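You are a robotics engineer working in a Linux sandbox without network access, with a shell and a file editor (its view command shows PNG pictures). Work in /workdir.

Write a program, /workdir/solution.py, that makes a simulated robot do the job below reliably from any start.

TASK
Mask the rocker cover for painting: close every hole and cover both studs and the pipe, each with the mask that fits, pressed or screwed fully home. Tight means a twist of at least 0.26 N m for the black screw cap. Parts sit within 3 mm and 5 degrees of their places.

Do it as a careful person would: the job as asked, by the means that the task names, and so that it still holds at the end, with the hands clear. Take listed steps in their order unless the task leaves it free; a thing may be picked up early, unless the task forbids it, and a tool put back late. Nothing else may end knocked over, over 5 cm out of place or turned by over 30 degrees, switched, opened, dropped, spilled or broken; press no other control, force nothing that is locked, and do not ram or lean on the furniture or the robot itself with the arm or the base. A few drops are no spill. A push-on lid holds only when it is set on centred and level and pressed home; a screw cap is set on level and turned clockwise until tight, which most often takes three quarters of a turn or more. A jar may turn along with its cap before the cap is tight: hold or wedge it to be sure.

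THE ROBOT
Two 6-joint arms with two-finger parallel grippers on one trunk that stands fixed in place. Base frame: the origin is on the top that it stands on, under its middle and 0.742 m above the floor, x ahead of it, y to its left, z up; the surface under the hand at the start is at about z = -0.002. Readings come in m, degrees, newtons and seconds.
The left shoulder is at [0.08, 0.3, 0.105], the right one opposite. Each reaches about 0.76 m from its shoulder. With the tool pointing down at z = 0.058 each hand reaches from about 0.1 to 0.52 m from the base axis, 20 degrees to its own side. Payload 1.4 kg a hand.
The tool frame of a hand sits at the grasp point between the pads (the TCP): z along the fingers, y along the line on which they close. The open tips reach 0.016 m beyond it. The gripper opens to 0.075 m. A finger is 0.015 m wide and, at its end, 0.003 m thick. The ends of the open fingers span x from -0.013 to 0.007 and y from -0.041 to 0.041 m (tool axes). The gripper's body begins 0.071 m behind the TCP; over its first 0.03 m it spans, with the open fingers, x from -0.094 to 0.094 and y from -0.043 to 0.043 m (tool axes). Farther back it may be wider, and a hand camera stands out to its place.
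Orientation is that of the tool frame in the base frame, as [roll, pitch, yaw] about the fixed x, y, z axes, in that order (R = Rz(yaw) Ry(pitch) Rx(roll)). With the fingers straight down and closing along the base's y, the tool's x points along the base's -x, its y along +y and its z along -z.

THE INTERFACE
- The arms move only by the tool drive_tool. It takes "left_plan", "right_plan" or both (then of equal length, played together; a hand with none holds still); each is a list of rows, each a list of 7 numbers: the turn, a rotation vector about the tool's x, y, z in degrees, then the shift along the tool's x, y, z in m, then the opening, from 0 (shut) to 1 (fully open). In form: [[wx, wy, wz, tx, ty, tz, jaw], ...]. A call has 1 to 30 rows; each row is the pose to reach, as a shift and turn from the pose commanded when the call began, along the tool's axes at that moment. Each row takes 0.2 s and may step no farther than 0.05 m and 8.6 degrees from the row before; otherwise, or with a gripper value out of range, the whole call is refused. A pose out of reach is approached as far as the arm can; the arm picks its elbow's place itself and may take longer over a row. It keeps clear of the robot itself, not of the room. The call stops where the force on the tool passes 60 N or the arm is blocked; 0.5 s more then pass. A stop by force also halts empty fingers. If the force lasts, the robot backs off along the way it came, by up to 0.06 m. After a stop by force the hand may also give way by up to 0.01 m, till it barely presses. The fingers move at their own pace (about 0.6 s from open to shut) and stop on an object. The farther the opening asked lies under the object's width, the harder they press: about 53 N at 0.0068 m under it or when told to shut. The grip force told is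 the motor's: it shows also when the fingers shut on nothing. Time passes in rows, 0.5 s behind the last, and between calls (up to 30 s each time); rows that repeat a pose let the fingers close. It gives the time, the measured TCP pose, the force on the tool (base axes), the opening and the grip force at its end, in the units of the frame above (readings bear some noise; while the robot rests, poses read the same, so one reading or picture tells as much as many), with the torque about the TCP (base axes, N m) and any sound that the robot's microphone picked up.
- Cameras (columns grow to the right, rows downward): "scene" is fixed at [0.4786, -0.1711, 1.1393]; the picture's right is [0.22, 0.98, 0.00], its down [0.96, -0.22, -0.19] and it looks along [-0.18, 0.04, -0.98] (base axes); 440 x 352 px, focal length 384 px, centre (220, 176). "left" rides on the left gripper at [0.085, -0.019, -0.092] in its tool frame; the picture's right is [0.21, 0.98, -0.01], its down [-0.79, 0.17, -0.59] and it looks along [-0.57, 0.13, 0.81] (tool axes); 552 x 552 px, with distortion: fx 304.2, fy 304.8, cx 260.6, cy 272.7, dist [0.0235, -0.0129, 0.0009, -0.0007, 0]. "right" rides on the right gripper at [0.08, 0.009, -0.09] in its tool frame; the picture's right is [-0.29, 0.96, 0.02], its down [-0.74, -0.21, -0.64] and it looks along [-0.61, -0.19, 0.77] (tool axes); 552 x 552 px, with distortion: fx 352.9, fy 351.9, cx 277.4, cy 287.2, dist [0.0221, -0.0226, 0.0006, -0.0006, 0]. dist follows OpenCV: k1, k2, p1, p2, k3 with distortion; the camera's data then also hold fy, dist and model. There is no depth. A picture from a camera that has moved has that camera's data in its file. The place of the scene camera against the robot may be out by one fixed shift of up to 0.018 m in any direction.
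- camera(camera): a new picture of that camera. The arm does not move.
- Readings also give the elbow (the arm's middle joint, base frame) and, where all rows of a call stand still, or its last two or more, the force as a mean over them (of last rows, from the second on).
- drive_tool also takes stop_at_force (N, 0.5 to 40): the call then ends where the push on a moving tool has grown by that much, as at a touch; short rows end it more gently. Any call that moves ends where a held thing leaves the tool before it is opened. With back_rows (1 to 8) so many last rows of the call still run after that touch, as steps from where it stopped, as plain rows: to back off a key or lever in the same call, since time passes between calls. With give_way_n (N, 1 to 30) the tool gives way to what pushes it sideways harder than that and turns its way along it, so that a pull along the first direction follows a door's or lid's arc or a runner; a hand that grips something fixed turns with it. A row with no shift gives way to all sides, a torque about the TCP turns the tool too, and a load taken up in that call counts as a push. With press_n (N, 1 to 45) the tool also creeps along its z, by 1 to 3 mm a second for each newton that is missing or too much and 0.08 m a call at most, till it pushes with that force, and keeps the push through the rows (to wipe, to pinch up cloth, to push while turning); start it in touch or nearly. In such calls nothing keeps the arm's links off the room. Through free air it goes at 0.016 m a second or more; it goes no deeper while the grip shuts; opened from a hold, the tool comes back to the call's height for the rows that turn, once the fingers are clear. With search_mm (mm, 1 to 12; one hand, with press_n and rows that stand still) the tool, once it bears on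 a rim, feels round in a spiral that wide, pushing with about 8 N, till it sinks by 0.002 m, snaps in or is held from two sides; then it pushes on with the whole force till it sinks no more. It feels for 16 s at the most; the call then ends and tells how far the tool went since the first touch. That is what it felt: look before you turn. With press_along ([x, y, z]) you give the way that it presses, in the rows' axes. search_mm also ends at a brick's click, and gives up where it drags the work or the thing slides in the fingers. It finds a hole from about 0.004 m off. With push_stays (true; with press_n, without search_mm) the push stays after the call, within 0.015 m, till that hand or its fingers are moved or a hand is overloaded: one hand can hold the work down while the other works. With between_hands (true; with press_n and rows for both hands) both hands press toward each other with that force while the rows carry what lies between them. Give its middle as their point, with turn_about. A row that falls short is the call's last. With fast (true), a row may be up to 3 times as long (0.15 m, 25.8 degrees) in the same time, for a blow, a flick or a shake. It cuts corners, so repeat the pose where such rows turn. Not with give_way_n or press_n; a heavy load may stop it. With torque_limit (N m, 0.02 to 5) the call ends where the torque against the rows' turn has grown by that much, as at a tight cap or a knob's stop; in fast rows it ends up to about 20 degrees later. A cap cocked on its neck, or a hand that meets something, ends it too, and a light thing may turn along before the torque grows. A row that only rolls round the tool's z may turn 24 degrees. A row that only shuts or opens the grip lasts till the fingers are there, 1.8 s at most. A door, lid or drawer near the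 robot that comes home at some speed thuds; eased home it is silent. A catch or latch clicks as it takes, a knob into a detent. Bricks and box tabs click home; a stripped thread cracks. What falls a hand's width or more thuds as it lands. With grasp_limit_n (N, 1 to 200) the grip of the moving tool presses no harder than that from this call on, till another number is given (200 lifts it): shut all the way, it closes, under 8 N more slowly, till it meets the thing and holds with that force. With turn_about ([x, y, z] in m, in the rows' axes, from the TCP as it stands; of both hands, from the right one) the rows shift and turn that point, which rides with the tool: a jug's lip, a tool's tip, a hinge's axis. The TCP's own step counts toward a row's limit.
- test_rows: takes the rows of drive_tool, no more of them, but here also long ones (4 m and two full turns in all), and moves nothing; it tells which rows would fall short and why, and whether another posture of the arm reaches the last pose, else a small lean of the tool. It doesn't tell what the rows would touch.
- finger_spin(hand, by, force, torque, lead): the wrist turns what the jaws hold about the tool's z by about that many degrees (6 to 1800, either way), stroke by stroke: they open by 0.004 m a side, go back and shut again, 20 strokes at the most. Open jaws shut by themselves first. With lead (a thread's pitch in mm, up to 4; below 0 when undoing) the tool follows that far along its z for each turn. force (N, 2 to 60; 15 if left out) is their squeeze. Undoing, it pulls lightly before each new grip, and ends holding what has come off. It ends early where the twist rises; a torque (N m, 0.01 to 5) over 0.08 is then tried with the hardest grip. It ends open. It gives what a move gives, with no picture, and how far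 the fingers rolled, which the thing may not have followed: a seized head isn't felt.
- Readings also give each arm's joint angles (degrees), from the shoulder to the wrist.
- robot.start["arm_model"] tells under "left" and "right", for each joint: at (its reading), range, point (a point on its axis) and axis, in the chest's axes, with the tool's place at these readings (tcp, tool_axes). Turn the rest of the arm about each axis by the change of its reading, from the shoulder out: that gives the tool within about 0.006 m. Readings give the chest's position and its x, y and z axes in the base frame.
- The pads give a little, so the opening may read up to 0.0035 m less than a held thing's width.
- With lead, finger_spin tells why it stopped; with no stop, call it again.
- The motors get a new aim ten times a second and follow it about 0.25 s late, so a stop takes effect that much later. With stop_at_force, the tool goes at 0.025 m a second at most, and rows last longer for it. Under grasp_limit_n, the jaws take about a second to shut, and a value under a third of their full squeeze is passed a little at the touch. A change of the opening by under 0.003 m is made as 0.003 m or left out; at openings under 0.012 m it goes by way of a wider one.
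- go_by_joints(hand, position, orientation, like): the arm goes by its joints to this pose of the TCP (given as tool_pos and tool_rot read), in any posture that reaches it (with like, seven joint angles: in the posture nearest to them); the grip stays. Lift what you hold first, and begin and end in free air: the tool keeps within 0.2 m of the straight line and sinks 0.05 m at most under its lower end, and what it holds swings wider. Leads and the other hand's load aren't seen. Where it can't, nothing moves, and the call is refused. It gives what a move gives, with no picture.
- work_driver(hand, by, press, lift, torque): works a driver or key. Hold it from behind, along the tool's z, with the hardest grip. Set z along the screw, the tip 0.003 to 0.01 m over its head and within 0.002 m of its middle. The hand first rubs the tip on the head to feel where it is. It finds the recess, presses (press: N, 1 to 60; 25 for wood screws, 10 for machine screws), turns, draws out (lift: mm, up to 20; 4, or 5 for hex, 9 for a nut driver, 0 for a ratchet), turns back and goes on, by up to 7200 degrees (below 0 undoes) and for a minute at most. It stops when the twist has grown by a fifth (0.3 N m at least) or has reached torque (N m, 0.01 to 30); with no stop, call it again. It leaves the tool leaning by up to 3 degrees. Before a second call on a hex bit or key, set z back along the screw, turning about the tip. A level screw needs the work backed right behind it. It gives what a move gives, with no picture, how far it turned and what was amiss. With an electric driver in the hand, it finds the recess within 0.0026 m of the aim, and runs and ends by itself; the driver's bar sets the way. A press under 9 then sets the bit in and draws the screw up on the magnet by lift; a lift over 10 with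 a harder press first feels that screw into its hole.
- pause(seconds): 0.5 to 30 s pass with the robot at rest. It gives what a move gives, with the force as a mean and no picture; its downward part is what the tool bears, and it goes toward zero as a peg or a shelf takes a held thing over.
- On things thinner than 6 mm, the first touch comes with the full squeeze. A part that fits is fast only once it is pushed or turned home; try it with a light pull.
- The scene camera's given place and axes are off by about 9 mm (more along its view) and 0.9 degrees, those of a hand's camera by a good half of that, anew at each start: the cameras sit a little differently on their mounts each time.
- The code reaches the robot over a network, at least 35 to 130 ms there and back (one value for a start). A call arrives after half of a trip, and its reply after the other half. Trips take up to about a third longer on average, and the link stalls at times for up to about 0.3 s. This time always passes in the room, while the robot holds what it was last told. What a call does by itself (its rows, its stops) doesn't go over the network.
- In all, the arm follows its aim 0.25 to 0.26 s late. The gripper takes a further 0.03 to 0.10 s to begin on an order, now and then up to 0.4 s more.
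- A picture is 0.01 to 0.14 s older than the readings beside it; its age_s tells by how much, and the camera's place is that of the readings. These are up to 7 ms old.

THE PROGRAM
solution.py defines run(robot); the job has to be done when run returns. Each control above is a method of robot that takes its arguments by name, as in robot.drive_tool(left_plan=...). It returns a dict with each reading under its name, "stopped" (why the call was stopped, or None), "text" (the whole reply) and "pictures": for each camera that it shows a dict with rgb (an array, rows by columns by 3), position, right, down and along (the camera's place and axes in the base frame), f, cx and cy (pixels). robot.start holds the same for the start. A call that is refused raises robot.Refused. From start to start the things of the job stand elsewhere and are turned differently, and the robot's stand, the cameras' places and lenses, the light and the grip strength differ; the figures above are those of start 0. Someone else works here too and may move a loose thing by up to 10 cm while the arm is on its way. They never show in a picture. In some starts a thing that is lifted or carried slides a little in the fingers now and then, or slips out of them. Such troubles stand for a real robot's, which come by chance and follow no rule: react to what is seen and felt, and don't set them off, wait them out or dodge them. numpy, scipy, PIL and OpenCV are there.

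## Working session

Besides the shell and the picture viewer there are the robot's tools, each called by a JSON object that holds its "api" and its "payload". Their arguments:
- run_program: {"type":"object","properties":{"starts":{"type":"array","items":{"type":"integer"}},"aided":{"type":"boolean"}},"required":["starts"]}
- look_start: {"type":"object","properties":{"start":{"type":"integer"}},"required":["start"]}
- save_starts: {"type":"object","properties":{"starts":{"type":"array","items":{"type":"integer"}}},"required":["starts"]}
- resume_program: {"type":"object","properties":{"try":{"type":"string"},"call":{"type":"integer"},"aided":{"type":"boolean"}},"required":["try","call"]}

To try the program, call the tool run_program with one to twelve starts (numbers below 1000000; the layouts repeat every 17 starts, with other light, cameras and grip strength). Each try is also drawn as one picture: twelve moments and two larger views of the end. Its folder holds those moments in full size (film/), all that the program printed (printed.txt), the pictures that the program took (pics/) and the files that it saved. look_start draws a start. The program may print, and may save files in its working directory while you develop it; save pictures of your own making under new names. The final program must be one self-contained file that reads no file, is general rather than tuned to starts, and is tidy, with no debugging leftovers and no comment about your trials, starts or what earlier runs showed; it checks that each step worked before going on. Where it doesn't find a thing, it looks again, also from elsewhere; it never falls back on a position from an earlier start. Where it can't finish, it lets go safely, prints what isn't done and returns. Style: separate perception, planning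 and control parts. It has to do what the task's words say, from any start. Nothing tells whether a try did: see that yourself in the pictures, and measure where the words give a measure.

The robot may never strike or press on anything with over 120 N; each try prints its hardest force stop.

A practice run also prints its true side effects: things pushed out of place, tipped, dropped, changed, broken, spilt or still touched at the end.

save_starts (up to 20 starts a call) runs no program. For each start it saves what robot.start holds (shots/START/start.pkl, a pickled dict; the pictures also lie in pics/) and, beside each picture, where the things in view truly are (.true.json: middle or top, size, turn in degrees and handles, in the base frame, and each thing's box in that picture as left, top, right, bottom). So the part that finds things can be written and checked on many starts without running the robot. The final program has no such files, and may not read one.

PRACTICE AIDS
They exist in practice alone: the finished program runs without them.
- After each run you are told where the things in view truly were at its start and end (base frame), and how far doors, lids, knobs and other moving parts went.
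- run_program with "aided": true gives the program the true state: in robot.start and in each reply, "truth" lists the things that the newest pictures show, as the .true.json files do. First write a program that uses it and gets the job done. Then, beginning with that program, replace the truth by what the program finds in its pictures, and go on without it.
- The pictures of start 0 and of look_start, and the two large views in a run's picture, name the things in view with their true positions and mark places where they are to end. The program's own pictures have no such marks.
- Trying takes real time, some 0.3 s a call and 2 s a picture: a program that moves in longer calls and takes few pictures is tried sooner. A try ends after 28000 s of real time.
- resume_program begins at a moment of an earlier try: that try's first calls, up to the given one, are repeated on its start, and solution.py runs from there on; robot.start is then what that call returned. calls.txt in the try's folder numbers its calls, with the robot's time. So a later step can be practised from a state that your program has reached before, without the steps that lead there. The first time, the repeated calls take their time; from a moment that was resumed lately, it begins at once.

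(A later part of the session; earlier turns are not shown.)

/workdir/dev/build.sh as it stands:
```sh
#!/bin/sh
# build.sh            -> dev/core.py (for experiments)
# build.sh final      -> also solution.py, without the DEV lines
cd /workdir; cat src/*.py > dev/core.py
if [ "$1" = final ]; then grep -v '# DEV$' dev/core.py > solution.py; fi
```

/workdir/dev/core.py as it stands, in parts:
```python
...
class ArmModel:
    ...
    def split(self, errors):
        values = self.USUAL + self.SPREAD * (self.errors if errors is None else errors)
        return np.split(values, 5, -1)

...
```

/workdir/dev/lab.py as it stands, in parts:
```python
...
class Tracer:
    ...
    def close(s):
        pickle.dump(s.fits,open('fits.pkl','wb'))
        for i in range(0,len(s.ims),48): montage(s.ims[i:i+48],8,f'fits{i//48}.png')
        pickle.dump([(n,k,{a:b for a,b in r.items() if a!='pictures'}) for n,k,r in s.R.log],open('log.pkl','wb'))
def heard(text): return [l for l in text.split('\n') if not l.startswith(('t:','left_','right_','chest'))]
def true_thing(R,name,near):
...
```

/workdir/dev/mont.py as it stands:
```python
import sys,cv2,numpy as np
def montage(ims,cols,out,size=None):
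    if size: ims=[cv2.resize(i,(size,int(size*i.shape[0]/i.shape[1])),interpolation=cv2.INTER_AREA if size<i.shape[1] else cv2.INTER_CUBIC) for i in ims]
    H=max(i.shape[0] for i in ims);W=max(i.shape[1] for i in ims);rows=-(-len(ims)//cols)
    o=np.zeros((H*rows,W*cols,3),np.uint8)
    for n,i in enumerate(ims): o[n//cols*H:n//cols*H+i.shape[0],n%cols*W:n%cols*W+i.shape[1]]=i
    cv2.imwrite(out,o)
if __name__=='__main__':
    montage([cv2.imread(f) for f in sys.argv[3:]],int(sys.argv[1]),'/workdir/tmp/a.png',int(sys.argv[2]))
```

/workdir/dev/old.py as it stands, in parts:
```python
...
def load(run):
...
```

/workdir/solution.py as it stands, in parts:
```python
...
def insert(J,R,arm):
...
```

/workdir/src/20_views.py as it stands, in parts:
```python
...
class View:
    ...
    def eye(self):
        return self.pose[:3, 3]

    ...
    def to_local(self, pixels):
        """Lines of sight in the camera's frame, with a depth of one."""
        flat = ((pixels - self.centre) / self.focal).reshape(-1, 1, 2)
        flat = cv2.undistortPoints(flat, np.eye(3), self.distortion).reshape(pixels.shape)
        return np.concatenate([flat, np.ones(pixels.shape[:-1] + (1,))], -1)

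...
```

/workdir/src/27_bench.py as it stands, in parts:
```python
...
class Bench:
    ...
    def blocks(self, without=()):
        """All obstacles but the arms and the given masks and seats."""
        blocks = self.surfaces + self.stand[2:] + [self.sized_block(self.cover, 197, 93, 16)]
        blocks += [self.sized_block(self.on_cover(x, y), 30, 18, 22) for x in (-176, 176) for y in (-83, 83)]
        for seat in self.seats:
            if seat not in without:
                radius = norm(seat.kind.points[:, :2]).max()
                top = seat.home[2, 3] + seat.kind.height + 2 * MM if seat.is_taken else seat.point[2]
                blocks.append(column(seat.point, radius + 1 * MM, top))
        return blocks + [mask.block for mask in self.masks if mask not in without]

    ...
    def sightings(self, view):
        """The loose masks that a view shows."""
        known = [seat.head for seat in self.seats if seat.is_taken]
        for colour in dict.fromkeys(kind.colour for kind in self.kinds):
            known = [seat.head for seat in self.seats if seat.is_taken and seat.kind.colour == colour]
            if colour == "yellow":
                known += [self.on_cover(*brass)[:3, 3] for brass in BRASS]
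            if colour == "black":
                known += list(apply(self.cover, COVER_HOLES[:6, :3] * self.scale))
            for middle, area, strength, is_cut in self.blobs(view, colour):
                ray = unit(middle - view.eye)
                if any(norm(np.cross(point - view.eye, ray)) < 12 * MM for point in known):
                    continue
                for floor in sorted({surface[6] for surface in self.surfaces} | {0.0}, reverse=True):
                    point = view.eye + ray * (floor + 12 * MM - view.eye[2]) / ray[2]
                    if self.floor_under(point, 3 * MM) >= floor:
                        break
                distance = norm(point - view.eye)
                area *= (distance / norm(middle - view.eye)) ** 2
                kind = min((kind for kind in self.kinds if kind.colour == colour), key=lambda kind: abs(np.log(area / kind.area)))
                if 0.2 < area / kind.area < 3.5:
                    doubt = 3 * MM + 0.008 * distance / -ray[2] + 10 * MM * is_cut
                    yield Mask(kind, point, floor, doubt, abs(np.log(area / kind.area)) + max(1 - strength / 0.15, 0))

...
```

```bash
cd /workdir && cat runs/014_start6/trace.txt; cat runs/014_start6/printed.txt; tail -5 runs/014_start6/calls.txt | cut -c1-300; ls runs/014_start6 runs/014_start6/pics | head -80
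```

```text
[56 t99 r86] scale 98.83 [(array([0.33, 0.33]), np.float64(0.49)), (array([ 0.32, -0.36]), np.float64(0.11))] [array([0.07, 0.07], dtype=float32)]
[56 t99 r86] mask green stud cap [ 321.2 -294.7   33.7] 7.47 0.17
[56 t99 r86] mask green stud cap [339.2 363.9  33.7] 14.8 0.87
[56 t99 r86] mask red pipe cap [ 268.1 -406.7   33.7] 16.79 1.72
[56 t99 r86] mask orange sensor mask [528.8 164.4  12. ] 7.91 0.22
[56 t99 r86] mask red pipe cap [257.1 258.4  12. ] 11.72 1.18
[56 t99 r86] mask red pipe cap [370.5 391.3  33.7] 14.92 0.19
[56 t99 r86] mask black screw cap [ 440.9 -417.6   12. ] 14.34 0.74
[56 t99 r86] mask black screw cap [  59.7 -279.7   32. ] 15.95 0.49
[56 t99 r86] mask black screw cap [ 14.7 -41.1  12. ] 15.13 0.54
[56 t99 r86] mask blue bung [ 113.  -238.7   12. ] 10.25 0.11
[56 t99 r86] mask blue bung [  93.  -153.4   12. ] 8.84 0.01
[56 t99 r86] mask blue bung [146.3 175.2  12. ] 10.0 0.05
[56 t99 r86] mask blue bung [487.1 256.2  12. ] 9.7 0.08
[56 t99 r86] mask yellow bung [ 358.9 -435.9   33.7] 17.18 0.53
[56 t99 r86] mask yellow bung [ 208.3 -355.7   12. ] 10.36 0.27
[56 t99 r86] mask yellow bung [ 319.6 -293.9   33.7] 7.43 0.5
[56 t99 r86] mask yellow bung [ 115.1 -267.4   12. ] 15.99 1.06
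[56 t99 r86] mask yellow bung [ 125.1 -193.2   12. ] 6.6 1.05
[56 t99 r86] mask yellow bung [ 167.9 -106.3   12. ] 5.4 1.34
[56 t99 r86] mask yellow bung [344.6 242.2  12. ] 8.65 0.66
[56 t99 r86] mask yellow bung [336.8 363.9  33.7] 14.79 1.58
[56 t99 r86] mask yellow bung [-30.  432.5  12. ] 25.05 2.02
[56 t99 r86] mask yellow bung [300.8 456.5  12. ] 15.08 0.97
[56 t99 r86] mask yellow bung [149.2 533.7  12. ] 15.17 1.58
[56 t99 r86] mask yellow bung [151.  -24.6  12. ] 5.65 2.11
[56 t99 r86] mask yellow bung [615.9  63.6  12. ] 17.1 1.91
[56 t99 r86] mask yellow bung [489.9 135.3  12. ] 16.25 1.77
[56 t99 r86] mask yellow bung [167.  219.2  12. ] 17.76 1.21
[56 t99 r86] mask red pipe cap [404.  257.3  18.9] 10.33 1.5
[56 t99 r86] mask yellow bung [300.5 239.5  12. ] 8.8 1.59
[56 t99 r86] mask red pipe cap [ 236.9 -193.2   64.4] 8.54 2.12
[56 t99 r86] mask green stud cap [351.5 238.6  12. ] 17.47 1.68
[56 t99 r86] mask red pipe cap [321.3 256.1  18.9] 19.58 1.09
[56 t99 r86] mask red pipe cap [ 246.1 -296.4   12. ] 8.91 1.88
[56 t99 r86] mask green stud cap [-77.4 -75.   12. ] 20.88 0.82
[56 t99 r86] mask black screw cap [-76.8  72.5  12. ] 12.6 1.46
[56 t99 r86] mask black screw cap [102.1 314.6  18.9] 24.56 1.22
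[56 t99 r86] mask yellow bung [ 187.  -194.6   12. ] 6.09 1.89
[56 t99 r86] mask yellow bung [ -51.5 -166.8   12. ] 19.81 1.58
[56 t99 r86] mask yellow bung [143.9 -52.6  12. ] 16.51 1.87
[56 t99 r86] mask yellow bung [-53.9 105.2  12. ] 12.63 2.29
[56 t99 r86] mask yellow bung [-48.6 311.1  12. ] 17.28 1.76
[56 t99 r86] mask red pipe cap [247.  334.2  18.9] 24.24 1.68
[56 t99 r86] mask red pipe cap [341.7 317.2  33.7] 20.37 1.33
[56 t99 r86] mask red pipe cap [355.4 158.4  64.4] 21.69 0.8
[56 t99 r86] mask black screw cap [ 99.1 207.9  32. ] 21.96 0.36
[56 t99 r86] mask yellow bung [341.4 151.1  64.4] 9.03 0.23
[56 t99 r86] mask red pipe cap [278.2 125.3  64.4] 8.02 1.79
[56 t99 r86] mask yellow bung [ 208.  -103.2   12. ] 5.48 2.52
[56 t99 r86] mask yellow bung [204.9  14.1  12. ] 6.62 2.14
[56 t99 r86] mask yellow bung [134.4 115.8  12. ] 18.9 1.29
[56 t99 r86] mask yellow bung [ 38.  150.1  12. ] 21.03 1.96
[56 t99 r86] mask yellow bung [ 30.8 246.1  32. ] 24.07 2.4
[58 t110 r94] FAIL 
  File "/workdir/dev/core.py", line 411, in to_local
    flat = cv2.undistortPoints(flat, np.eye(3), self.distortion).reshape(pixels.shape)
           ~~~~~~~~~~~~~~~~~~~^^^^^^^^^^^^^^^^^^^^^^^^^^^^^^^^^^
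cv2.error: OpenCV(4.12.0) /io/opencv/modules/calib3d/src/undistort.dispatch.cpp:347: error: (-215:Assertion failed) CV_IS_MAT(_src) && CV_IS_MAT(_dst) && (_src->rows == 1 || _src->cols == 1) && (_dst->rows == 1 || _dst->cols == 1) && _src->cols + _src->rows - 1 == _dst->rows + _dst->cols - 1 && (CV_MAT_TYPE(_src->type) == CV_32FC2 || CV_MAT_TYPE(_src->type) == CV_64FC2) && (CV_MAT_TYPE(_dst->type) == CV_32FC2 || CV_MAT_TYPE(_dst->type) == CV_64FC2) in function 'cvUndistortPointsInternal'


54 96.1 s drive_tool
55 98.7 s drive_tool
56 98.8 s camera
57 109.8 s drive_tool
58 109.9 s camera
runs/014_start6:
calls.txt
film
film.png
fits.pkl
log.pkl
pics
printed.txt
solution.py
trace.txt

runs/014_start6/pics:
000_left.json
000_left.png
000_right.json
000_right.png
000_scene.json
000_scene.png
001_left.json
001_left.png
002_right.json
002_right.png
006_scene.json
006_scene.png
008_left.json
008_left.png
011_left.json
011_left.png
013_left.json
013_left.png
015_left.json
015_left.png
018_left.json
018_left.png
020_left.json
020_left.png
024_left.json
024_left.png
026_left.json
026_left.png
029_left.json
029_left.png
031_left.json
031_left.png
034_left.json
034_left.png
040_right.json
040_right.png
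042_right.json
042_right.png
045_right.json
045_right.png
047_right.json
047_right.png
050_right.json
050_right.png
052_right.json
052_right.png
056_right.json
056_right.png
059_right.json
059_right.png
061_right.json
061_right.png
064_right.json
064_right.png
066_right.json
066_right.png
070_scene.json
070_scene.png
073_left.json
073_left.png
```

```bash
cd /workdir/runs/014_start6/pics && python3 /workdir/dev/mont.py 3 552 070_scene.png 008_left.png 020_left.png 031_left.png 047_right.png 073_left.png; cat 073_left.json; df -h /workdir | tail -1; rm /workdir/tmp/00*.pkl /workdir/tmp/v8.pkl
```

```text
{"position": [0.3867, 0.265, 0.1331], "right": [-0.5181, 0.8037, -0.2926], "down": [0.3638, 0.5167, 0.7751], "along": [0.7742, 0.2951, -0.5601], "f": 350.3, "cx": 273.9, "cy": 264.6, "fy": 349.7, "dist": [0.0297, 0.0041, -0.0017, -0.0014, 0], "model": "radial", "age_s": 0.099}/dev/vda        252G  2.8G   79G   4% /
```

View /workdir/tmp/a.png

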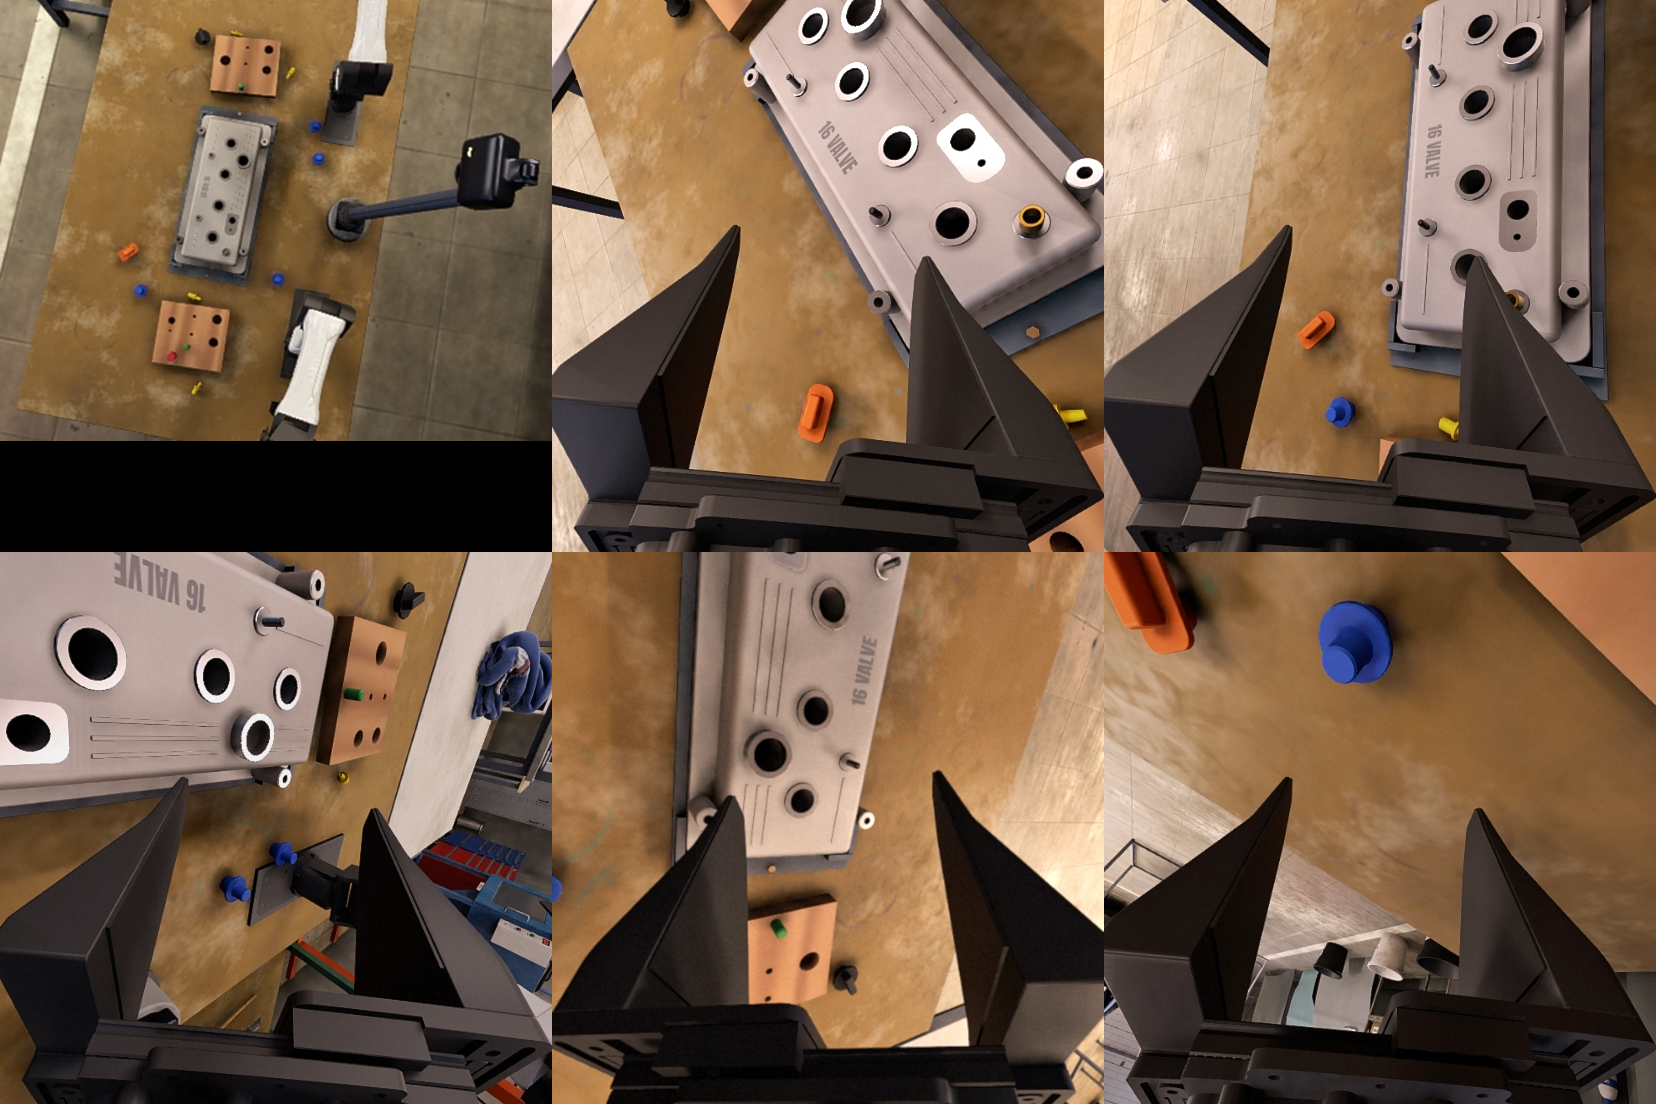

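```bash
cd /workdir && cat > dev/ed.py <<'EOF'
def sub(path,old,new,count=1):
    path='/workdir/'+path; s=open(path).read()
    assert s.count(old)==count or (count==0 and old in s), (path,old[:60],s.count(old))
    open(path,'w').write(s.replace(old,new))
def between(path,first,last,new):
    "replace from the start of `first` up to the start of `last` (None: the end)"
    path='/workdir/'+path; s=open(path).read(); assert s.count(first)==1,(first,s.count(first))
    a=s.index(first); b=len(s) if last is None else s.index(last,a+1)
    open(path,'w').write(s[:a]+new+s[b:])
EOF
python3 - <<'EOF'
import sys; sys.path.insert(0,'/workdir/dev')
from ed import *
sub('src/20_views.py','''        flat = ((pixels - self.centre) / self.focal).reshape(-1, 1, 2)
        flat = cv2.undistortPoints(flat, np.eye(3), self.distortion).reshape(pixels.shape)
''','''        flat = (pixels - self.centre) / self.focal
        if flat.size:
            flat = cv2.undistortPoints(flat.reshape(-1, 1, 2), np.eye(3), self.distortion).reshape(pixels.shape)
''')
sub('src/27_bench.py','''        known = [seat.head for seat in self.seats if seat.is_taken]
''','')
sub('src/27_bench.py',"for mask in self.masks if mask not in without]","for mask in self.masks if mask not in without and mask.oddness < 0.75 and mask.floor < 0.04]")
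sub('dev/lab.py',"""        pickle.dump([(n,k,{a:b for a,b in r.items() if a!='pictures'}) for n,k,r in s.R.log],open('log.pkl','wb'))
""","""        if not isinstance(s.R.robot,Replay): pickle.dump([(n,k,packed(n,r)) for n,k,r in s.R.log],open('log.pkl','wb'))
def packed(n,r):
    return {**r,'pictures':{c:{**p,'rgb':cv2.imencode('.png',np.ascontiguousarray(p['rgb'],np.uint8))[1]} for c,p in r['pictures'].items()} if n in('start','camera') else {}}
def unpacked(r): return {**r,'pictures':{c:{**p,'rgb':cv2.imdecode(p['rgb'],1)} for c,p in r['pictures'].items()}}
class End(BaseException): pass
class Replay:
    "plays a logged run back; ends where the calls differ"
    class Refused(Exception): pass
    def __init__(s,run,upto=10**9): s.log=pickle.load(open(f'/workdir/runs/{run}/log.pkl','rb')); s.start=unpacked(s.log[0][2]); s.n=0; s.upto=upto
    def __getattr__(s,name):
        def g(**k):
            s.n+=1
            if s.n>=min(len(s.log),s.upto+1) or s.log[s.n][0]!=name or set(k)!=set(s.log[s.n][1]): raise End(s.n,name)
            return unpacked(s.log[s.n][2])
        return g
""")
EOF
sh dev/build.sh; grep -c . runs/014_start6/calls.txt; python3 - <<'EOF'
import pickle
L=pickle.load(open('/workdir/runs/014_start6/log.pkl','rb'))
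print(L[57][2]['text']); print(L[57][2].keys()); print(L[58][2].keys(), L[58][2]['truth'][:2])
EOF
```

```text
58
t: 109.8
left_tool_pos: [0.4865, 0.31, 0.0688]
left_tool_rot: [-166.0, 18.8, -152.5]
left_contact_force: [0.3, 0.8, 0.7]
left_mean force: [-0.14, -0.33, 1.18]
left_wrist_torque: [0.05, 0.03, -0.01]
left_opening: 0.075
left_gripper_force: 0.0
left_joint angles: [-5.8, 23.2, 0.0, 90.5, 43.8, 83.7, 20.6]
left_elbow: [0.1828, 0.313, 0.3482]
right_tool_pos: [0.1034, -0.5573, 0.2927]
right_tool_rot: [-179.4, 42.2, 100.2]
right_contact_force: [-1.0, 1.3, -2.9]
right_mean force: [0.53, 1.12, -2.64]
right_wrist_torque: [-0.07, -0.01, 0.03]
right_opening: 0.075
right_gripper_force: 0.1
right_joint angles: [-80.1, -20.5, 0.0, 88.4, 69.9, 90.4, -0.2]
right_elbow: [0.048, -0.229, 0.3519]
left joints allow a turn about the tool's z of: [140.0, -100.0]
chest position: [0.0001, -0.0, 0.1051]
chest axes: [[1.0, 0.0, 0.0], [0.0, 1.0, 0.0], [0.0, 0.0, 1.0]]
dict_keys(['stopped', 'text', 't', 'left_tool_pos', 'left_tool_rot', 'left_contact_force', 'left_mean force', 'left_wrist_torque', 'left_opening', 'left_gripper_force', 'left_joint angles', 'left_elbow', 'right_tool_pos', 'right_tool_rot', 'right_contact_force', 'right_mean force', 'right_wrist_torque', 'right_opening', 'right_gripper_force', 'right_joint angles', 'right_elbow', "left joints allow a turn about the tool's z of", 'chest position', 'chest axes', 'truth', 'tag'])
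dict_keys(['stopped', 'text', 'taken', 'truth', 'tag']) [{'name': 'blue bung', 'centre': [0.099, -0.139, 0.012], 'size': [0.032, 0.032, 0.034], 'yaw': -95.0, 'tilt': 0, 'foot_top_z': [-0.005, 0.029]}, {'name': 'blue bung', 'centre': [0.122, -0.22, 0.012], 'size': [0.032, 0.032, 0.034], 'yaw': -128.0, 'tilt': 0, 'foot_top_z': [-0.005, 0.029]}]
```

{"api": "run_program", "payload": {"starts": [6], "aided": true}}

```text
start 6: the program ran to its end; ended at 268 s after 181 calls; force stops 0; side effects: none; picture: runs/015_start6/film.png
truly, at the start (base frame, m): blue bung middle [0.099, -0.139, 0.012], turned -95.0 degrees; blue bung middle [0.122, -0.22, 0.012], turned -128.0 degrees; blue bung middle [0.147, 0.176, 0.012], turned -73.0 degrees; blue bung middle [0.472, 0.263, 0.012], turned -87.0 degrees; yellow bung middle [0.366, -0.431, 0.003], turned -135.0 degrees; yellow bung middle [0.292, 0.467, 0.003], turned 117.0 degrees; yellow bung middle [0.209, -0.351, 0.003], turned -166.0 degrees; yellow bung middle [0.341, 0.255, 0.003], turned -11.0 degrees; green stud cap middle [0.324, -0.285, 0.027], turned -61.0 degrees; green stud cap middle [0.333, 0.374, 0.027], turned 145.0 degrees; red pipe cap middle [0.364, 0.401, 0.03], turned -25.0 degrees; black screw cap middle [0.45, -0.406, 0.01], turned 119.0 degrees; orange sensor mask middle [0.523, 0.175, 0.009], turned -129.0 degrees; mask board middle [0.329, 0.347, 0.006], turned 92.0 degrees; mask board middle [0.325, -0.348, 0.006], turned 95.0 degrees; rocker cover middle [0.32, -0.012, 0.036], turned 90.0 degrees
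truly, at the end (base frame, m): blue bung middle [0.099, -0.139, 0.012], turned -95.0 degrees; blue bung middle [0.122, -0.22, 0.012], turned -128.0 degrees; blue bung middle [0.147, 0.176, 0.012], turned -73.0 degrees; blue bung middle [0.321, 0.105, 0.052], turned -177.0 degrees; yellow bung middle [0.292, 0.467, 0.003], turned 117.0 degrees; yellow bung middle [0.341, 0.255, 0.003], turned -11.0 degrees; red pipe cap middle [0.364, 0.401, 0.03], turned -24.0 degrees; black screw cap middle [0.45, -0.406, 0.01], turned 119.0 degrees; orange sensor mask middle [0.277, 0.067, 0.057], turned 81.0 degrees; mask board middle [0.329, 0.347, 0.006], turned 92.0 degrees; rocker cover middle [0.32, -0.012, 0.036], turned 90.0 degrees; mask board middle [0.325, -0.348, 0.006], turned 95.0 degrees
```

```bash
cd /workdir && grep -v '] mask ' runs/015_start6/trace.txt | cut -c1-420; cat runs/015_start6/printed.txt
```

```text
[55 t98 r88] scale 98.99 [(array([0.33, 0.33]), np.float64(0.5)), (array([ 0.32, -0.36]), np.float64(0.1))] [array([0.07, 0.07], dtype=float32)]
[57 t109 r95] examine #0 blue [475.2 249.1  17.7] tilt 0.46 ov 0.99
[57 t109 r95] plan left -0.63 True 0.0 [ -1.7  40.5  70.9  68.4  -2.8 -50. ]
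[59 t112 r98] examine #1 blue [474.5 249.4  17.3] tilt 0.59 ov 0.98
[65 t121 r105] grip [ 0.3  0.2 -1.1] 14.85 13.0 50.7
[67 t123 r108] held #2 blue [477.4 251.2  60.1] tilt 1.09 ov 0.98 [-1.4  0.4  1.6  0.   0.6  0.3]
[70 t132 r119] held #3 blue [321.4  93.7  86.4] tilt 4.66 ov 0.9 [-0.2  0.2  2.  -0.1 -4.9 -0.2]
[72 t132 r121] held #4 blue [319.6  94.8  90.3] tilt 1.83 ov 0.87 [ 1.2 -0.  -4.1  1.8  3.8 -0.1]
[72 t132 r121] seat [320.7  94.1  55.4] [-38.4  20.7  84.1  73.5  -1.8   2.9]
[75 t136 r126] hover tip [-0.  -0.1  2.5] tilt [0.2 0.1] F [0.2 0.4 0.7] ['']
[77 t136 r128] held #5 blue [320.4  94.6  75.3] tilt 2.1 ov 0.91 [ 0.8 -0.1  0.1  0.3 -2.1  0.2]
[77 t136 r128] seen tip [ 0.1 -0.1  2.5] tilt [-1.3  1.7] F [0.2 0.4 0.7] ['']
[77 t136 r128]   true [0.32, 0.106, 0.07] 1 -177.0
[77 t136 r128] trim tip [ 0.1 -0.1  2.5] tilt [-1.3  1.7] F [0.2 0.4 0.7] ['']
[78 t138 r130] in4 tip [-1.5  1.3 -3.3] tilt [0.2 0.1] F [-2.4  2.8 -0.5] ['']
[79 t139 r131] in tip [ 0.1 -0.8 -6.2] tilt [-0.4  0.3] F [ 2.3 -1.9 10.5] ['']
[81 t139 r134] held #6 blue [320.5  93.6  67.4] tilt 2.46 ov 0.9 [ 0.3 -0.1 -0.5 -1.1 -1.7 -0.5]
[81 t139 r134] seen tip [ 0.5 -0.6 -5.4] tilt [-2.4  0.5] F [ 2.3 -1.9 10.5] ['']
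[81 t139 r134]   true [0.32, 0.105, 0.061] 3 -176.0
[82 t141 r136] F5 tip [ 0.5 -1.  -5.7] tilt [-1.8  0.4] F [-1.1  0.9  9.1] ["left joints allow a turn about the tool's z of: [40.0, -120.0]"]
[83 t141 r136]   true [0.32, 0.105, 0.061] 3 -177.0
[84 t142 r138] F10 tip [  0.4  -1.  -11.1] tilt [-1.2  0.1] F [-0.8  0.4 11.3] ["left joints allow a turn about the tool's z of: [120.0, -120.0]"]
[85 t142 r139]   true [0.321, 0.105, 0.056] 3 -177.0
[86 t144 r141] F15 tip [  0.3  -1.3 -11.6] tilt [-1.1  0.2] F [-1.  -0.4 15.5] ["left joints allow a turn about the tool's z of: [120.0, -120.0]"]
[87 t144 r141]   true [0.321, 0.105, 0.056] 3 -177.0
[88 t145 r143] F20 tip [  0.2  -1.7 -12.2] tilt [-1.1  0.2] F [-0.2  0.7 20.9] ["left joints allow a turn about the tool's z of: [30.0, -120.0]"]
[89 t145 r144]   true [0.321, 0.105, 0.056] 3 -177.0
[90 t147 r146] F27 tip [  0.2  -1.6 -13.5] tilt [-0.8  0.2] F [ 1.3 -0.2 26.9] ["left joints allow a turn about the tool's z of: [120.0, -120.0]"]
[91 t147 r147]   true [0.321, 0.105, 0.055] 3 -177.0
[92 t148 r149] F34 tip [ -1.4  -0.7 -18.6] tilt [-0.1 -0.3] F [ 0.2  0.1 31.2] ["left joints allow a turn about the tool's z of: [120.0, -120.0]"]
[93 t148 r149]   true [0.321, 0.105, 0.055] 3 -177.0
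[94 t150 r151] F42 tip [ -1.5  -0.4 -22. ] tilt [ 0.6 -0.1] F [-1.2  1.4 35.3] ["left joints allow a turn about the tool's z of: [120.0, -120.0]", 'heard: snap']
[95 t150 r152]   true [0.321, 0.105, 0.052] 3 -177.0
[96 t151 r154] rest tip [  0.    0.1 -14. ] tilt [-0.2  0.3] F [ 0.4 -0.9  2.5] ['']
[100 t155 r159]   true [0.321, 0.105, 0.052] 3 -177.0
[100 t155 r159] seated #7 blue [321.   93.9  57.4] tilt 2.7 ov 0.95 [-0.5  0.1  0.5]
[100 t155 r159] FAIL Traceback (most recent call last):
  File "solution.py", line 30, in run
    m=min([m for m in B.masks if m.kind is kind],key=lambda m:m.oddness+5*abs(m.point[0]-.33)); arm,g=J.pick(m)
                                                                                                      ~~~~~~^^^
  File "/workdir/dev/core.py", line 1661, in pick
    cell.go_viewing(arm, mask.point, without=(mask,))
    ~~~~~~~~~~~~~~~^^^^^^^^^^^^^^^^^^^^^^^^^^^^^^^^^^
  File "/workdir/dev/core.py", line 1442, in go_viewing
    raise Setback("no place to look from")
core.Setback: no place to look from

[102 t159 r163] examine #8 red [367.8 390.1  35.6] tilt 0.24 ov 0.97
[102 t159 r163] plan left -1.08 True 0.0 [17.6 22.  96.6 61.1 -3.3 -2.6]
[104 t162 r166] examine #9 red [368.1 389.7  36. ] tilt 0.29 ov 0.96
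[107 t168 r171] grip [-0.5  0.6 -0.7] 20.79 9.6 50.6
[109 t171 r174] FAIL Traceback (most recent call last):
  File "solution.py", line 30, in run
    m=min([m for m in B.masks if m.kind is kind],key=lambda m:m.oddness+5*abs(m.point[0]-.33)); arm,g=J.pick(m)
                                                                                                      ~~~~~~^^^
  File "/workdir/dev/core.py", line 1676, in pick
    self.close_on(arm, mask.kind, pose, grasp)
    ~~~~~~~~~~~~~^^^^^^^^^^^^^^^^^^^^^^^^^^^^^
  File "/workdir/dev/core.py", line 1644, in close_on
    raise Setback("the fingers did not close on it as planned")
core.Setback: the fingers did not close on it as planned

[111 t174 r177] examine #10 orange [525.3 160.2  13.3] tilt 18.15 ov 0.97
[111 t174 r177] plan left -0.04 True 0.0 [-16.1  39.   74.1  51.9 -13.9 -61.8]
[113 t177 r180] examine #11 orange [524.6 161.   14.2] tilt 20.15 ov 0.97
[121 t188 r188] grip [-0.2 -0.5 -0.9] 11.88 10.9 50.9
[123 t190 r191] held #12 orange [525.1 162.7  54.8] tilt 21.87 ov 0.98 [-0.7  0.5  1.5 -1.5 -2.7  1. ]
[128 t202 r208] held #13 orange [284.   53.3  84.6] tilt 3.89 ov 0.98 [ 0.7 -0.6 -1.6  0.3  4.7 -0.5]
[130 t202 r210] held #14 orange [284.   53.6  84.9] tilt 5.2 ov 0.49 [ 0.2 -0.  -0.3 -0.   1.3 -0.2]
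[130 t202 r210] seat [280.4  57.2  52.8] [-52.9  21.1  85.2  74.2  -2.2  37.9]
[136 t209 r217] hover tip [0.5 0.4 5.8] tilt [-1.2 -0.5] F [ 1.3 -1.8  0.1] ['']
[138 t209 r219] held #15 orange [279.8  57.7  74.8] tilt 1.2 ov 0.49 [-0.1  0.   0.  -0.1 -0.9 -0.1]
[138 t209 r219] seen tip [-0.3  0.4  6.2] tilt [-1.1  0.4] F [ 1.3 -1.8  0.1] ['']
[138 t209 r219]   true [0.28, 0.069, 0.07] 3 89.0
[140 t212 r222] trim tip [-0.   0.   6.5] tilt [-1.2  0.6] F [ 1.9 -1.9  0.3] ['']
[141 t213 r223] in4 tip [ 1.   1.  -0.4] tilt [-0.5  0.5] F [-0.7  0.5  4. ] ['']
[142 t214 r226] in tip [ 0.6  0.6 -1. ] tilt [-0.5  0.5] F [-0.4  0.3 10.1] ['']
[144 t214 r228] held #16 orange [281.6  58.3  68. ] tilt 1.17 ov 0.48 [ 0.1  0.  -0.  -0.  -0.6 -0.1]
[144 t214 r228] seen tip [ 1.3  0.8 -0.6] tilt [-0.5  1.1] F [-0.4  0.3 10.1] ['']
[144 t214 r228]   true [0.282, 0.069, 0.063] 3 90.0
[145 t216 r230] F5 tip [ 1.2  0.8 -0.5] tilt [-0.6  1. ] F [ 0.4  0.2 11.6] ["left joints allow a turn about the tool's z of: [80.0, -170.0]"]
[146 t216 r230]   true [0.282, 0.069, 0.063] 3 90.0
[147 t218 r233] F10 tip [ 1.1  0.5 -0.8] tilt [-0.5  1. ] F [ 0.7 -0.6 16.3] ["left joints allow a turn about the tool's z of: [80.0, -170.0]"]
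[148 t218 r233]   true [0.282, 0.069, 0.063] 3 90.0
[149 t219 r235] F15 tip [ 0.9  0.3 -1.3] tilt [-0.5  0.9] F [ 1.2  0.5 20.1] ["left joints allow a turn about the tool's z of: [80.0, -160.0]"]
[150 t219 r236]   true [0.282, 0.069, 0.063] 3 90.0
[151 t220 r238] F20 tip [-0.7  1.1 -2.5] tilt [-0.3  0.7] F [ 0.   0.9 24.8] ["left joints allow a turn about the tool's z of: [80.0, -160.0]"]
[152 t220 r239]   true [0.282, 0.069, 0.063] 3 90.0
[153 t222 r241] F27 tip [-1.6  1.6 -6.4] tilt [0.3 0.2] F [-0.5  0.5 29. ] ["left joints allow a turn about the tool's z of: [80.0, -160.0]"]
[154 t222 r242]   true [0.282, 0.069, 0.063] 3 90.0
[155 t224 r244] F34 tip [-1.7  1.5 -7. ] tilt [0.4 0.2] F [ 0.9  1.1 36.7] ["left joints allow a turn about the tool's z of: [80.0, -160.0]"]
[156 t224 r245]   true [0.282, 0.069, 0.063] 3 90.0
[157 t225 r247] F42 tip [-2.7  1.2 -7.5] tilt [0.5 0.2] F [-0.3  2.  41.9] ["left joints allow a turn about the tool's z of: [80.0, -160.0]"]
[158 t225 r248]   true [0.282, 0.069, 0.063] 3 90.0
[159 t227 r250] rest tip [1.8 1.1 0.1] tilt [-0.9  0.8] F [-0.2  1.5  4.6] ['']
[163 t231 r257]   true [0.277, 0.067, 0.057] 29 81.0
[163 t231 r257] seated #17 orange [277.2  54.6  60.2] tilt 23.26 ov 0.49 [ 2.8 -4.3  5.7]
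[165 t234 r260] examine #18 yellow [279.3 119.5  61.1] tilt 67.95 ov 0.73
[165 t234 r260] plan left 2.16 True 30.0 [ -8.3  13.6 118.4  60.8  33.7 -62.8]
[168 t240 r265] examine #19 yellow [279.7 121.8  60.5] tilt 4.73 ov 0.65
[168 t240 r266] plan left 1.43 True 10.0 [-39.2   5.1 109.3  65.4  11.2  75.3]
[171 t247 r272] examine #20 yellow [281.3 123.9  61.5] tilt 6.81 ov 0.67
[171 t247 r272] plan left 0.91 True 10.0 [-30.9   1.5 113.7  60.8  -4.8 -70.9]
[174 t254 r278] examine #21 yellow [280.9 124.3  62.7] tilt 1.85 ov 0.7
[174 t254 r278] plan left 0.75 True 10.0 [-35.1   1.7 112.7  57.2  -6.8 -40.5]
[176 t257 r281] examine #22 yellow [278.8 124.   65.7] tilt 3.18 ov 0.68
[176 t257 r281] FAIL Traceback (most recent call last):
  File "solution.py", line 30, in run
    m=min([m for m in B.masks if m.kind is kind],key=lambda m:m.oddness+5*abs(m.point[0]-.33)); arm,g=J.pick(m)
                                                                                                      ~~~~~~^^^
  File "/workdir/dev/core.py", line 1681, in pick
    raise Setback("its pose stays unclear")
core.Setback: its pose stays unclear

[178 t261 r285] examine #23 black [334.1 176.7  52. ] tilt 53.61 ov 0.75
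[178 t261 r285] plan left 2.94 False 100.0 [  1.8  12.2 118.5  56.8  23.3 -82.5]
[181 t268 r291] examine #24 black [328.7 162.2  41. ] tilt 25.34 ov 0.57
[181 t268 r291] FAIL Traceback (most recent call last):
  File "solution.py", line 30, in run
    m=min([m for m in B.masks if m.kind is kind],key=lambda m:m.oddness+5*abs(m.point[0]-.33)); arm,g=J.pick(m)
                                                                                                      ~~~~~~^^^
  File "/workdir/dev/core.py", line 1667, in pick
    raise Setback("no way to grip it")
core.Setback: no way to grip it
```

View /workdir/runs/015_start6/fits0.png

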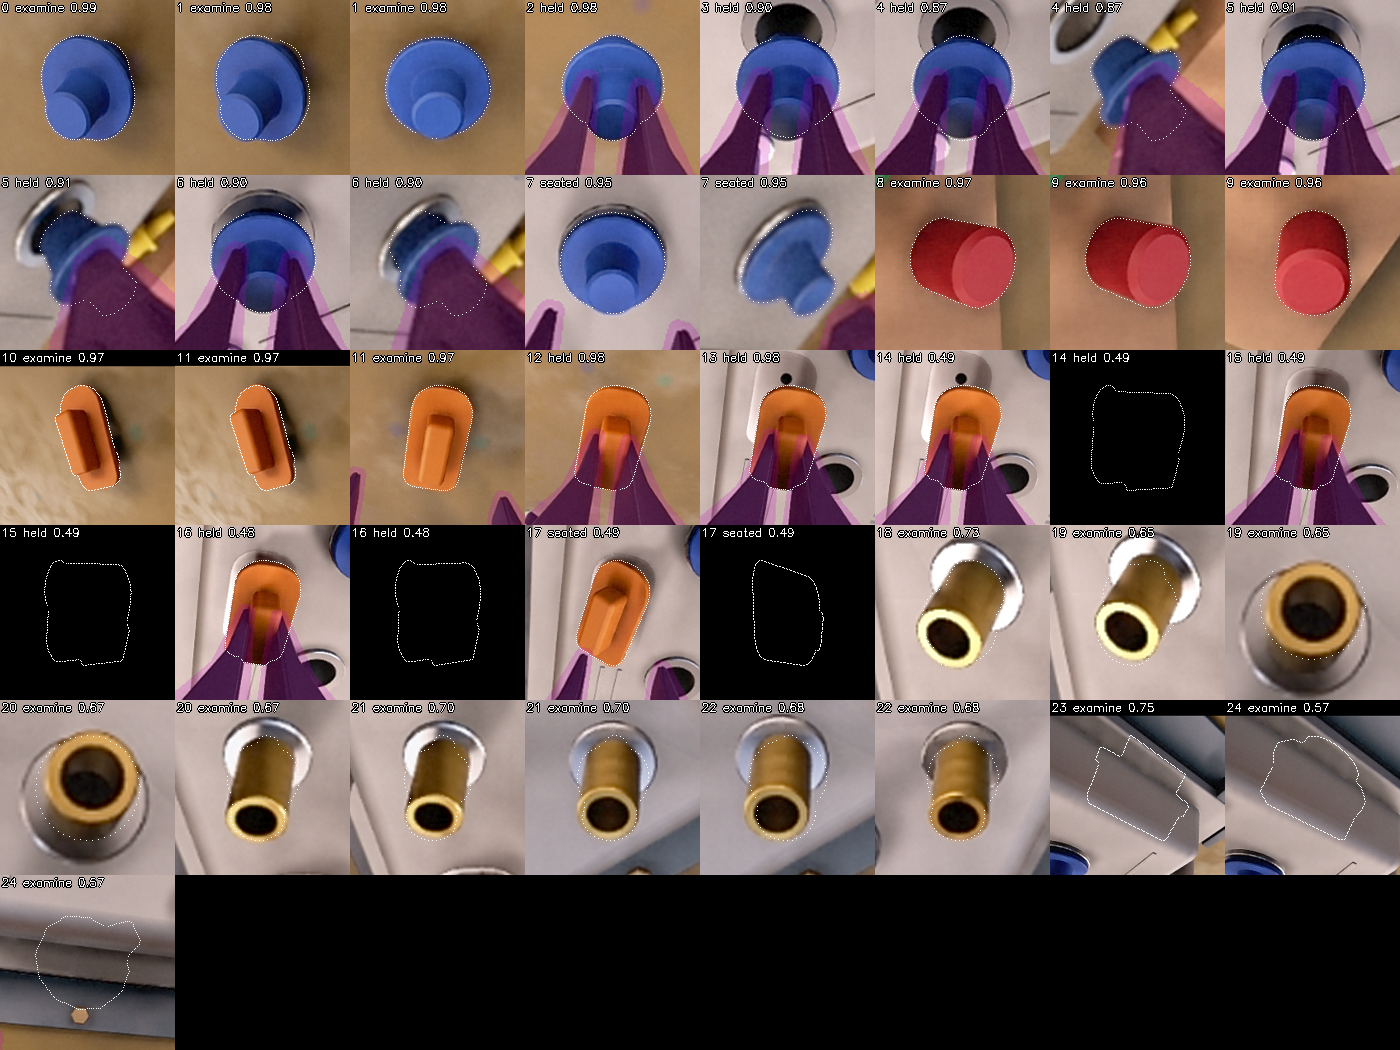

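```bash
cd /workdir && cat > dev/show.py <<'EOF'
# show.py RUN SIZE COLS call[:zoom[:u,v]] ...  -> tmp/a.png with the pictures of these calls
import sys; sys.path.insert(0,'/workdir/dev')
from lab import *
import glob
run=glob.glob('/workdir/runs/'+sys.argv[1]+('*' if '_' not in sys.argv[1] else ''))[0]; L=pickle.load(open(run+'/log.pkl','rb')); ims=[]; S=int(sys.argv[2])
for a in sys.argv[4:]:
    a=a.split(':'); n=int(a[0])
    while L[n][0]!='camera': n-=1
    im=list(unpacked(L[n][2])['pictures'].values())[0]['rgb'][...,::-1]; z=S/im.shape[1]*(float(a[1]) if len(a)>1 else 1)
    c=np.array(eval(a[2])) if len(a)>2 else np.array(im.shape[1::-1])/2
    im=cv2.warpAffine((255*(im/255.)**.8).astype('u1'),np.c_[np.eye(2)*z,S/2-z*c],(S,S),flags=cv2.INTER_CUBIC)
    cv2.putText(im,f"{n} {L[n][1]['camera']}",(2,13),0,.45,(0,0,0),3); cv2.putText(im,f"{n} {L[n][1]['camera']}",(2,13),0,.45,(255,255,255)); ims.append(im)
montage(ims,int(sys.argv[3]),'/workdir/tmp/a.png')
EOF
python3 dev/show.py 015 400 4 72 93 100 129 130 138 144 162
```

```text
(no output)
```

View /workdir/tmp/a.png

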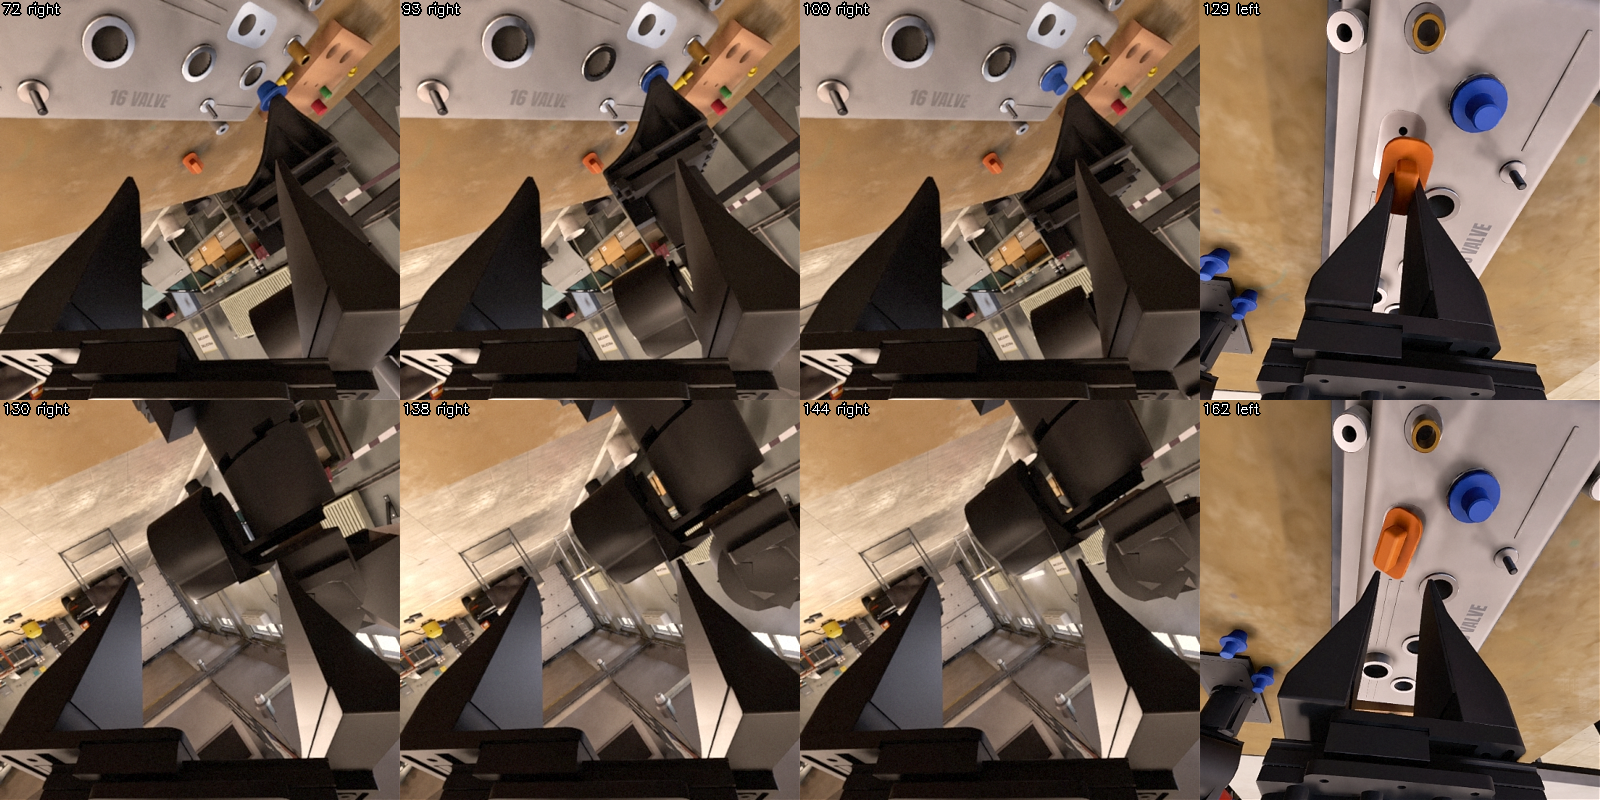

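```bash
cd /workdir && python3 - <<'EOF'
import pickle
L=pickle.load(open('/workdir/runs/015_start6/log.pkl','rb'))
for n in (69,70,124,125,126):
    if L[n][0]!='camera': print(n,L[n][0],{k:len(v) for k,v in L[n][1].items()},L[n][2]['t'],L[n][2]['right_joint angles'],L[n][2]['right_tool_pos'],L[n][2]['stopped'])
print(L[94][2].keys(), L[94][2].get('heard'))
for n in (82,84,86,88,90,92,94,96): print(L[n][2]['left_opening'],L[n][2]['left_gripper_force'],L[n][2]['left_wrist_torque'])
print([t for t in L[0][2]['truth']][3:13])
EOF
```

```text
69 drive_tool {'right_plan': 20} 131.5 [28.2, 1.8, 0.0, 100.6, 49.5, 57.6, 0.7] [0.3198, -0.0595, 0.1651] None
124 drive_tool {'right_plan': 13} 193.5 [-20.0, -20.1, 0.0, 88.3, 69.6, 89.9, 1.5] [0.3078, -0.3888, 0.2918] None
125 drive_tool {'left_plan': 21} 198.3 [-20.0, -20.1, 0.0, 88.3, 69.6, 90.0, 1.5] [0.3078, -0.3889, 0.2918] None
126 drive_tool {'left_plan': 2} 199.3 [-20.0, -20.1, 0.0, 88.3, 69.6, 90.0, 1.5] [0.3078, -0.3889, 0.2918] None
dict_keys(['stopped', 'text', 't', 'left_tool_pos', 'left_tool_rot', 'left_contact_force', 'left_mean force', 'left_wrist_torque', 'left_opening', 'left_gripper_force', 'left_joint angles', 'left_elbow', 'right_tool_pos', 'right_tool_rot', 'right_contact_force', 'right_mean force', 'right_wrist_torque', 'right_opening', 'right_gripper_force', 'right_joint angles', 'right_elbow', "left joints allow a turn about the tool's z of", 'chest position', 'chest axes', 'heard', 'truth', 'pictures', 'tag']) snap
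0.0136 50.8 [0.05, 0.03, 0.03]
0.0136 51.0 [0.09, -0.04, 0.04]
0.0136 50.9 [0.05, 0.0, 0.08]
0.0136 50.8 [0.08, 0.07, 0.05]
0.0136 51.5 [0.08, 0.1, 0.01]
0.0136 50.9 [0.1, 0.12, 0.02]
0.0136 51.2 [-0.18, -0.14, 0.02]
0.0136 50.8 [-0.05, -0.05, 0.04]
[{'name': 'blue bung', 'centre': [0.472, 0.263, 0.012], 'size': [0.032, 0.032, 0.034], 'yaw': -87.0, 'tilt': 0, 'foot_top_z': [-0.005, 0.029]}, {'name': 'yellow bung', 'centre': [0.366, -0.431, 0.003], 'size': [0.017, 0.017, 0.033], 'yaw': -135.0, 'tilt': 99, 'foot_top_z': [-0.009, 0.015]}, {'name': 'yellow bung', 'centre': [0.292, 0.467, 0.003], 'size': [0.017, 0.017, 0.033], 'yaw': 117.0, 'tilt': 99, 'foot_top_z': [-0.009, 0.015]}, {'name': 'yellow bung', 'centre': [0.209, -0.351, 0.003], 'size': [0.017, 0.017, 0.033], 'yaw': -166.0, 'tilt': 99, 'foot_top_z': [-0.009, 0.015]}, {'name': 'yellow bung', 'centre': [0.341, 0.255, 0.003], 'size': [0.017, 0.017, 0.033], 'yaw': -11.0, 'tilt': 99, 'foot_top_z': [-0.008, 0.014]}, {'name': 'green stud cap', 'centre': [0.324, -0.285, 0.027], 'size': [0.013, 0.013, 0.022], 'yaw': -61.0, 'tilt': 0, 'foot_top_z': [0.016, 0.038]}, {'name': 'green stud cap', 'centre': [0.333, 0.374, 0.027], 'size': [0.013, 0.013, 0.022], 'yaw': 145.0, 'tilt': 0, 'foot_top_z': [0.016, 0.038]}, {'name': 'red pipe cap', 'centre': [0.364, 0.401, 0.03], 'size': [0.021, 0.021, 0.027], 'yaw': -25.0, 'tilt': 0, 'foot_top_z': [0.016, 0.043]}, {'name': 'black screw cap', 'centre': [0.45, -0.406, 0.01], 'size': [0.041, 0.041, 0.031], 'yaw': 119.0, 'tilt': 0, 'foot_top_z': [-0.005, 0.025]}, {'name': 'orange sensor mask', 'centre': [0.523, 0.175, 0.009], 'size': [0.051, 0.028, 0.032], 'yaw': -129.0, 'tilt': 19, 'foot_top_z': [-0.015, 0.033]}]
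```

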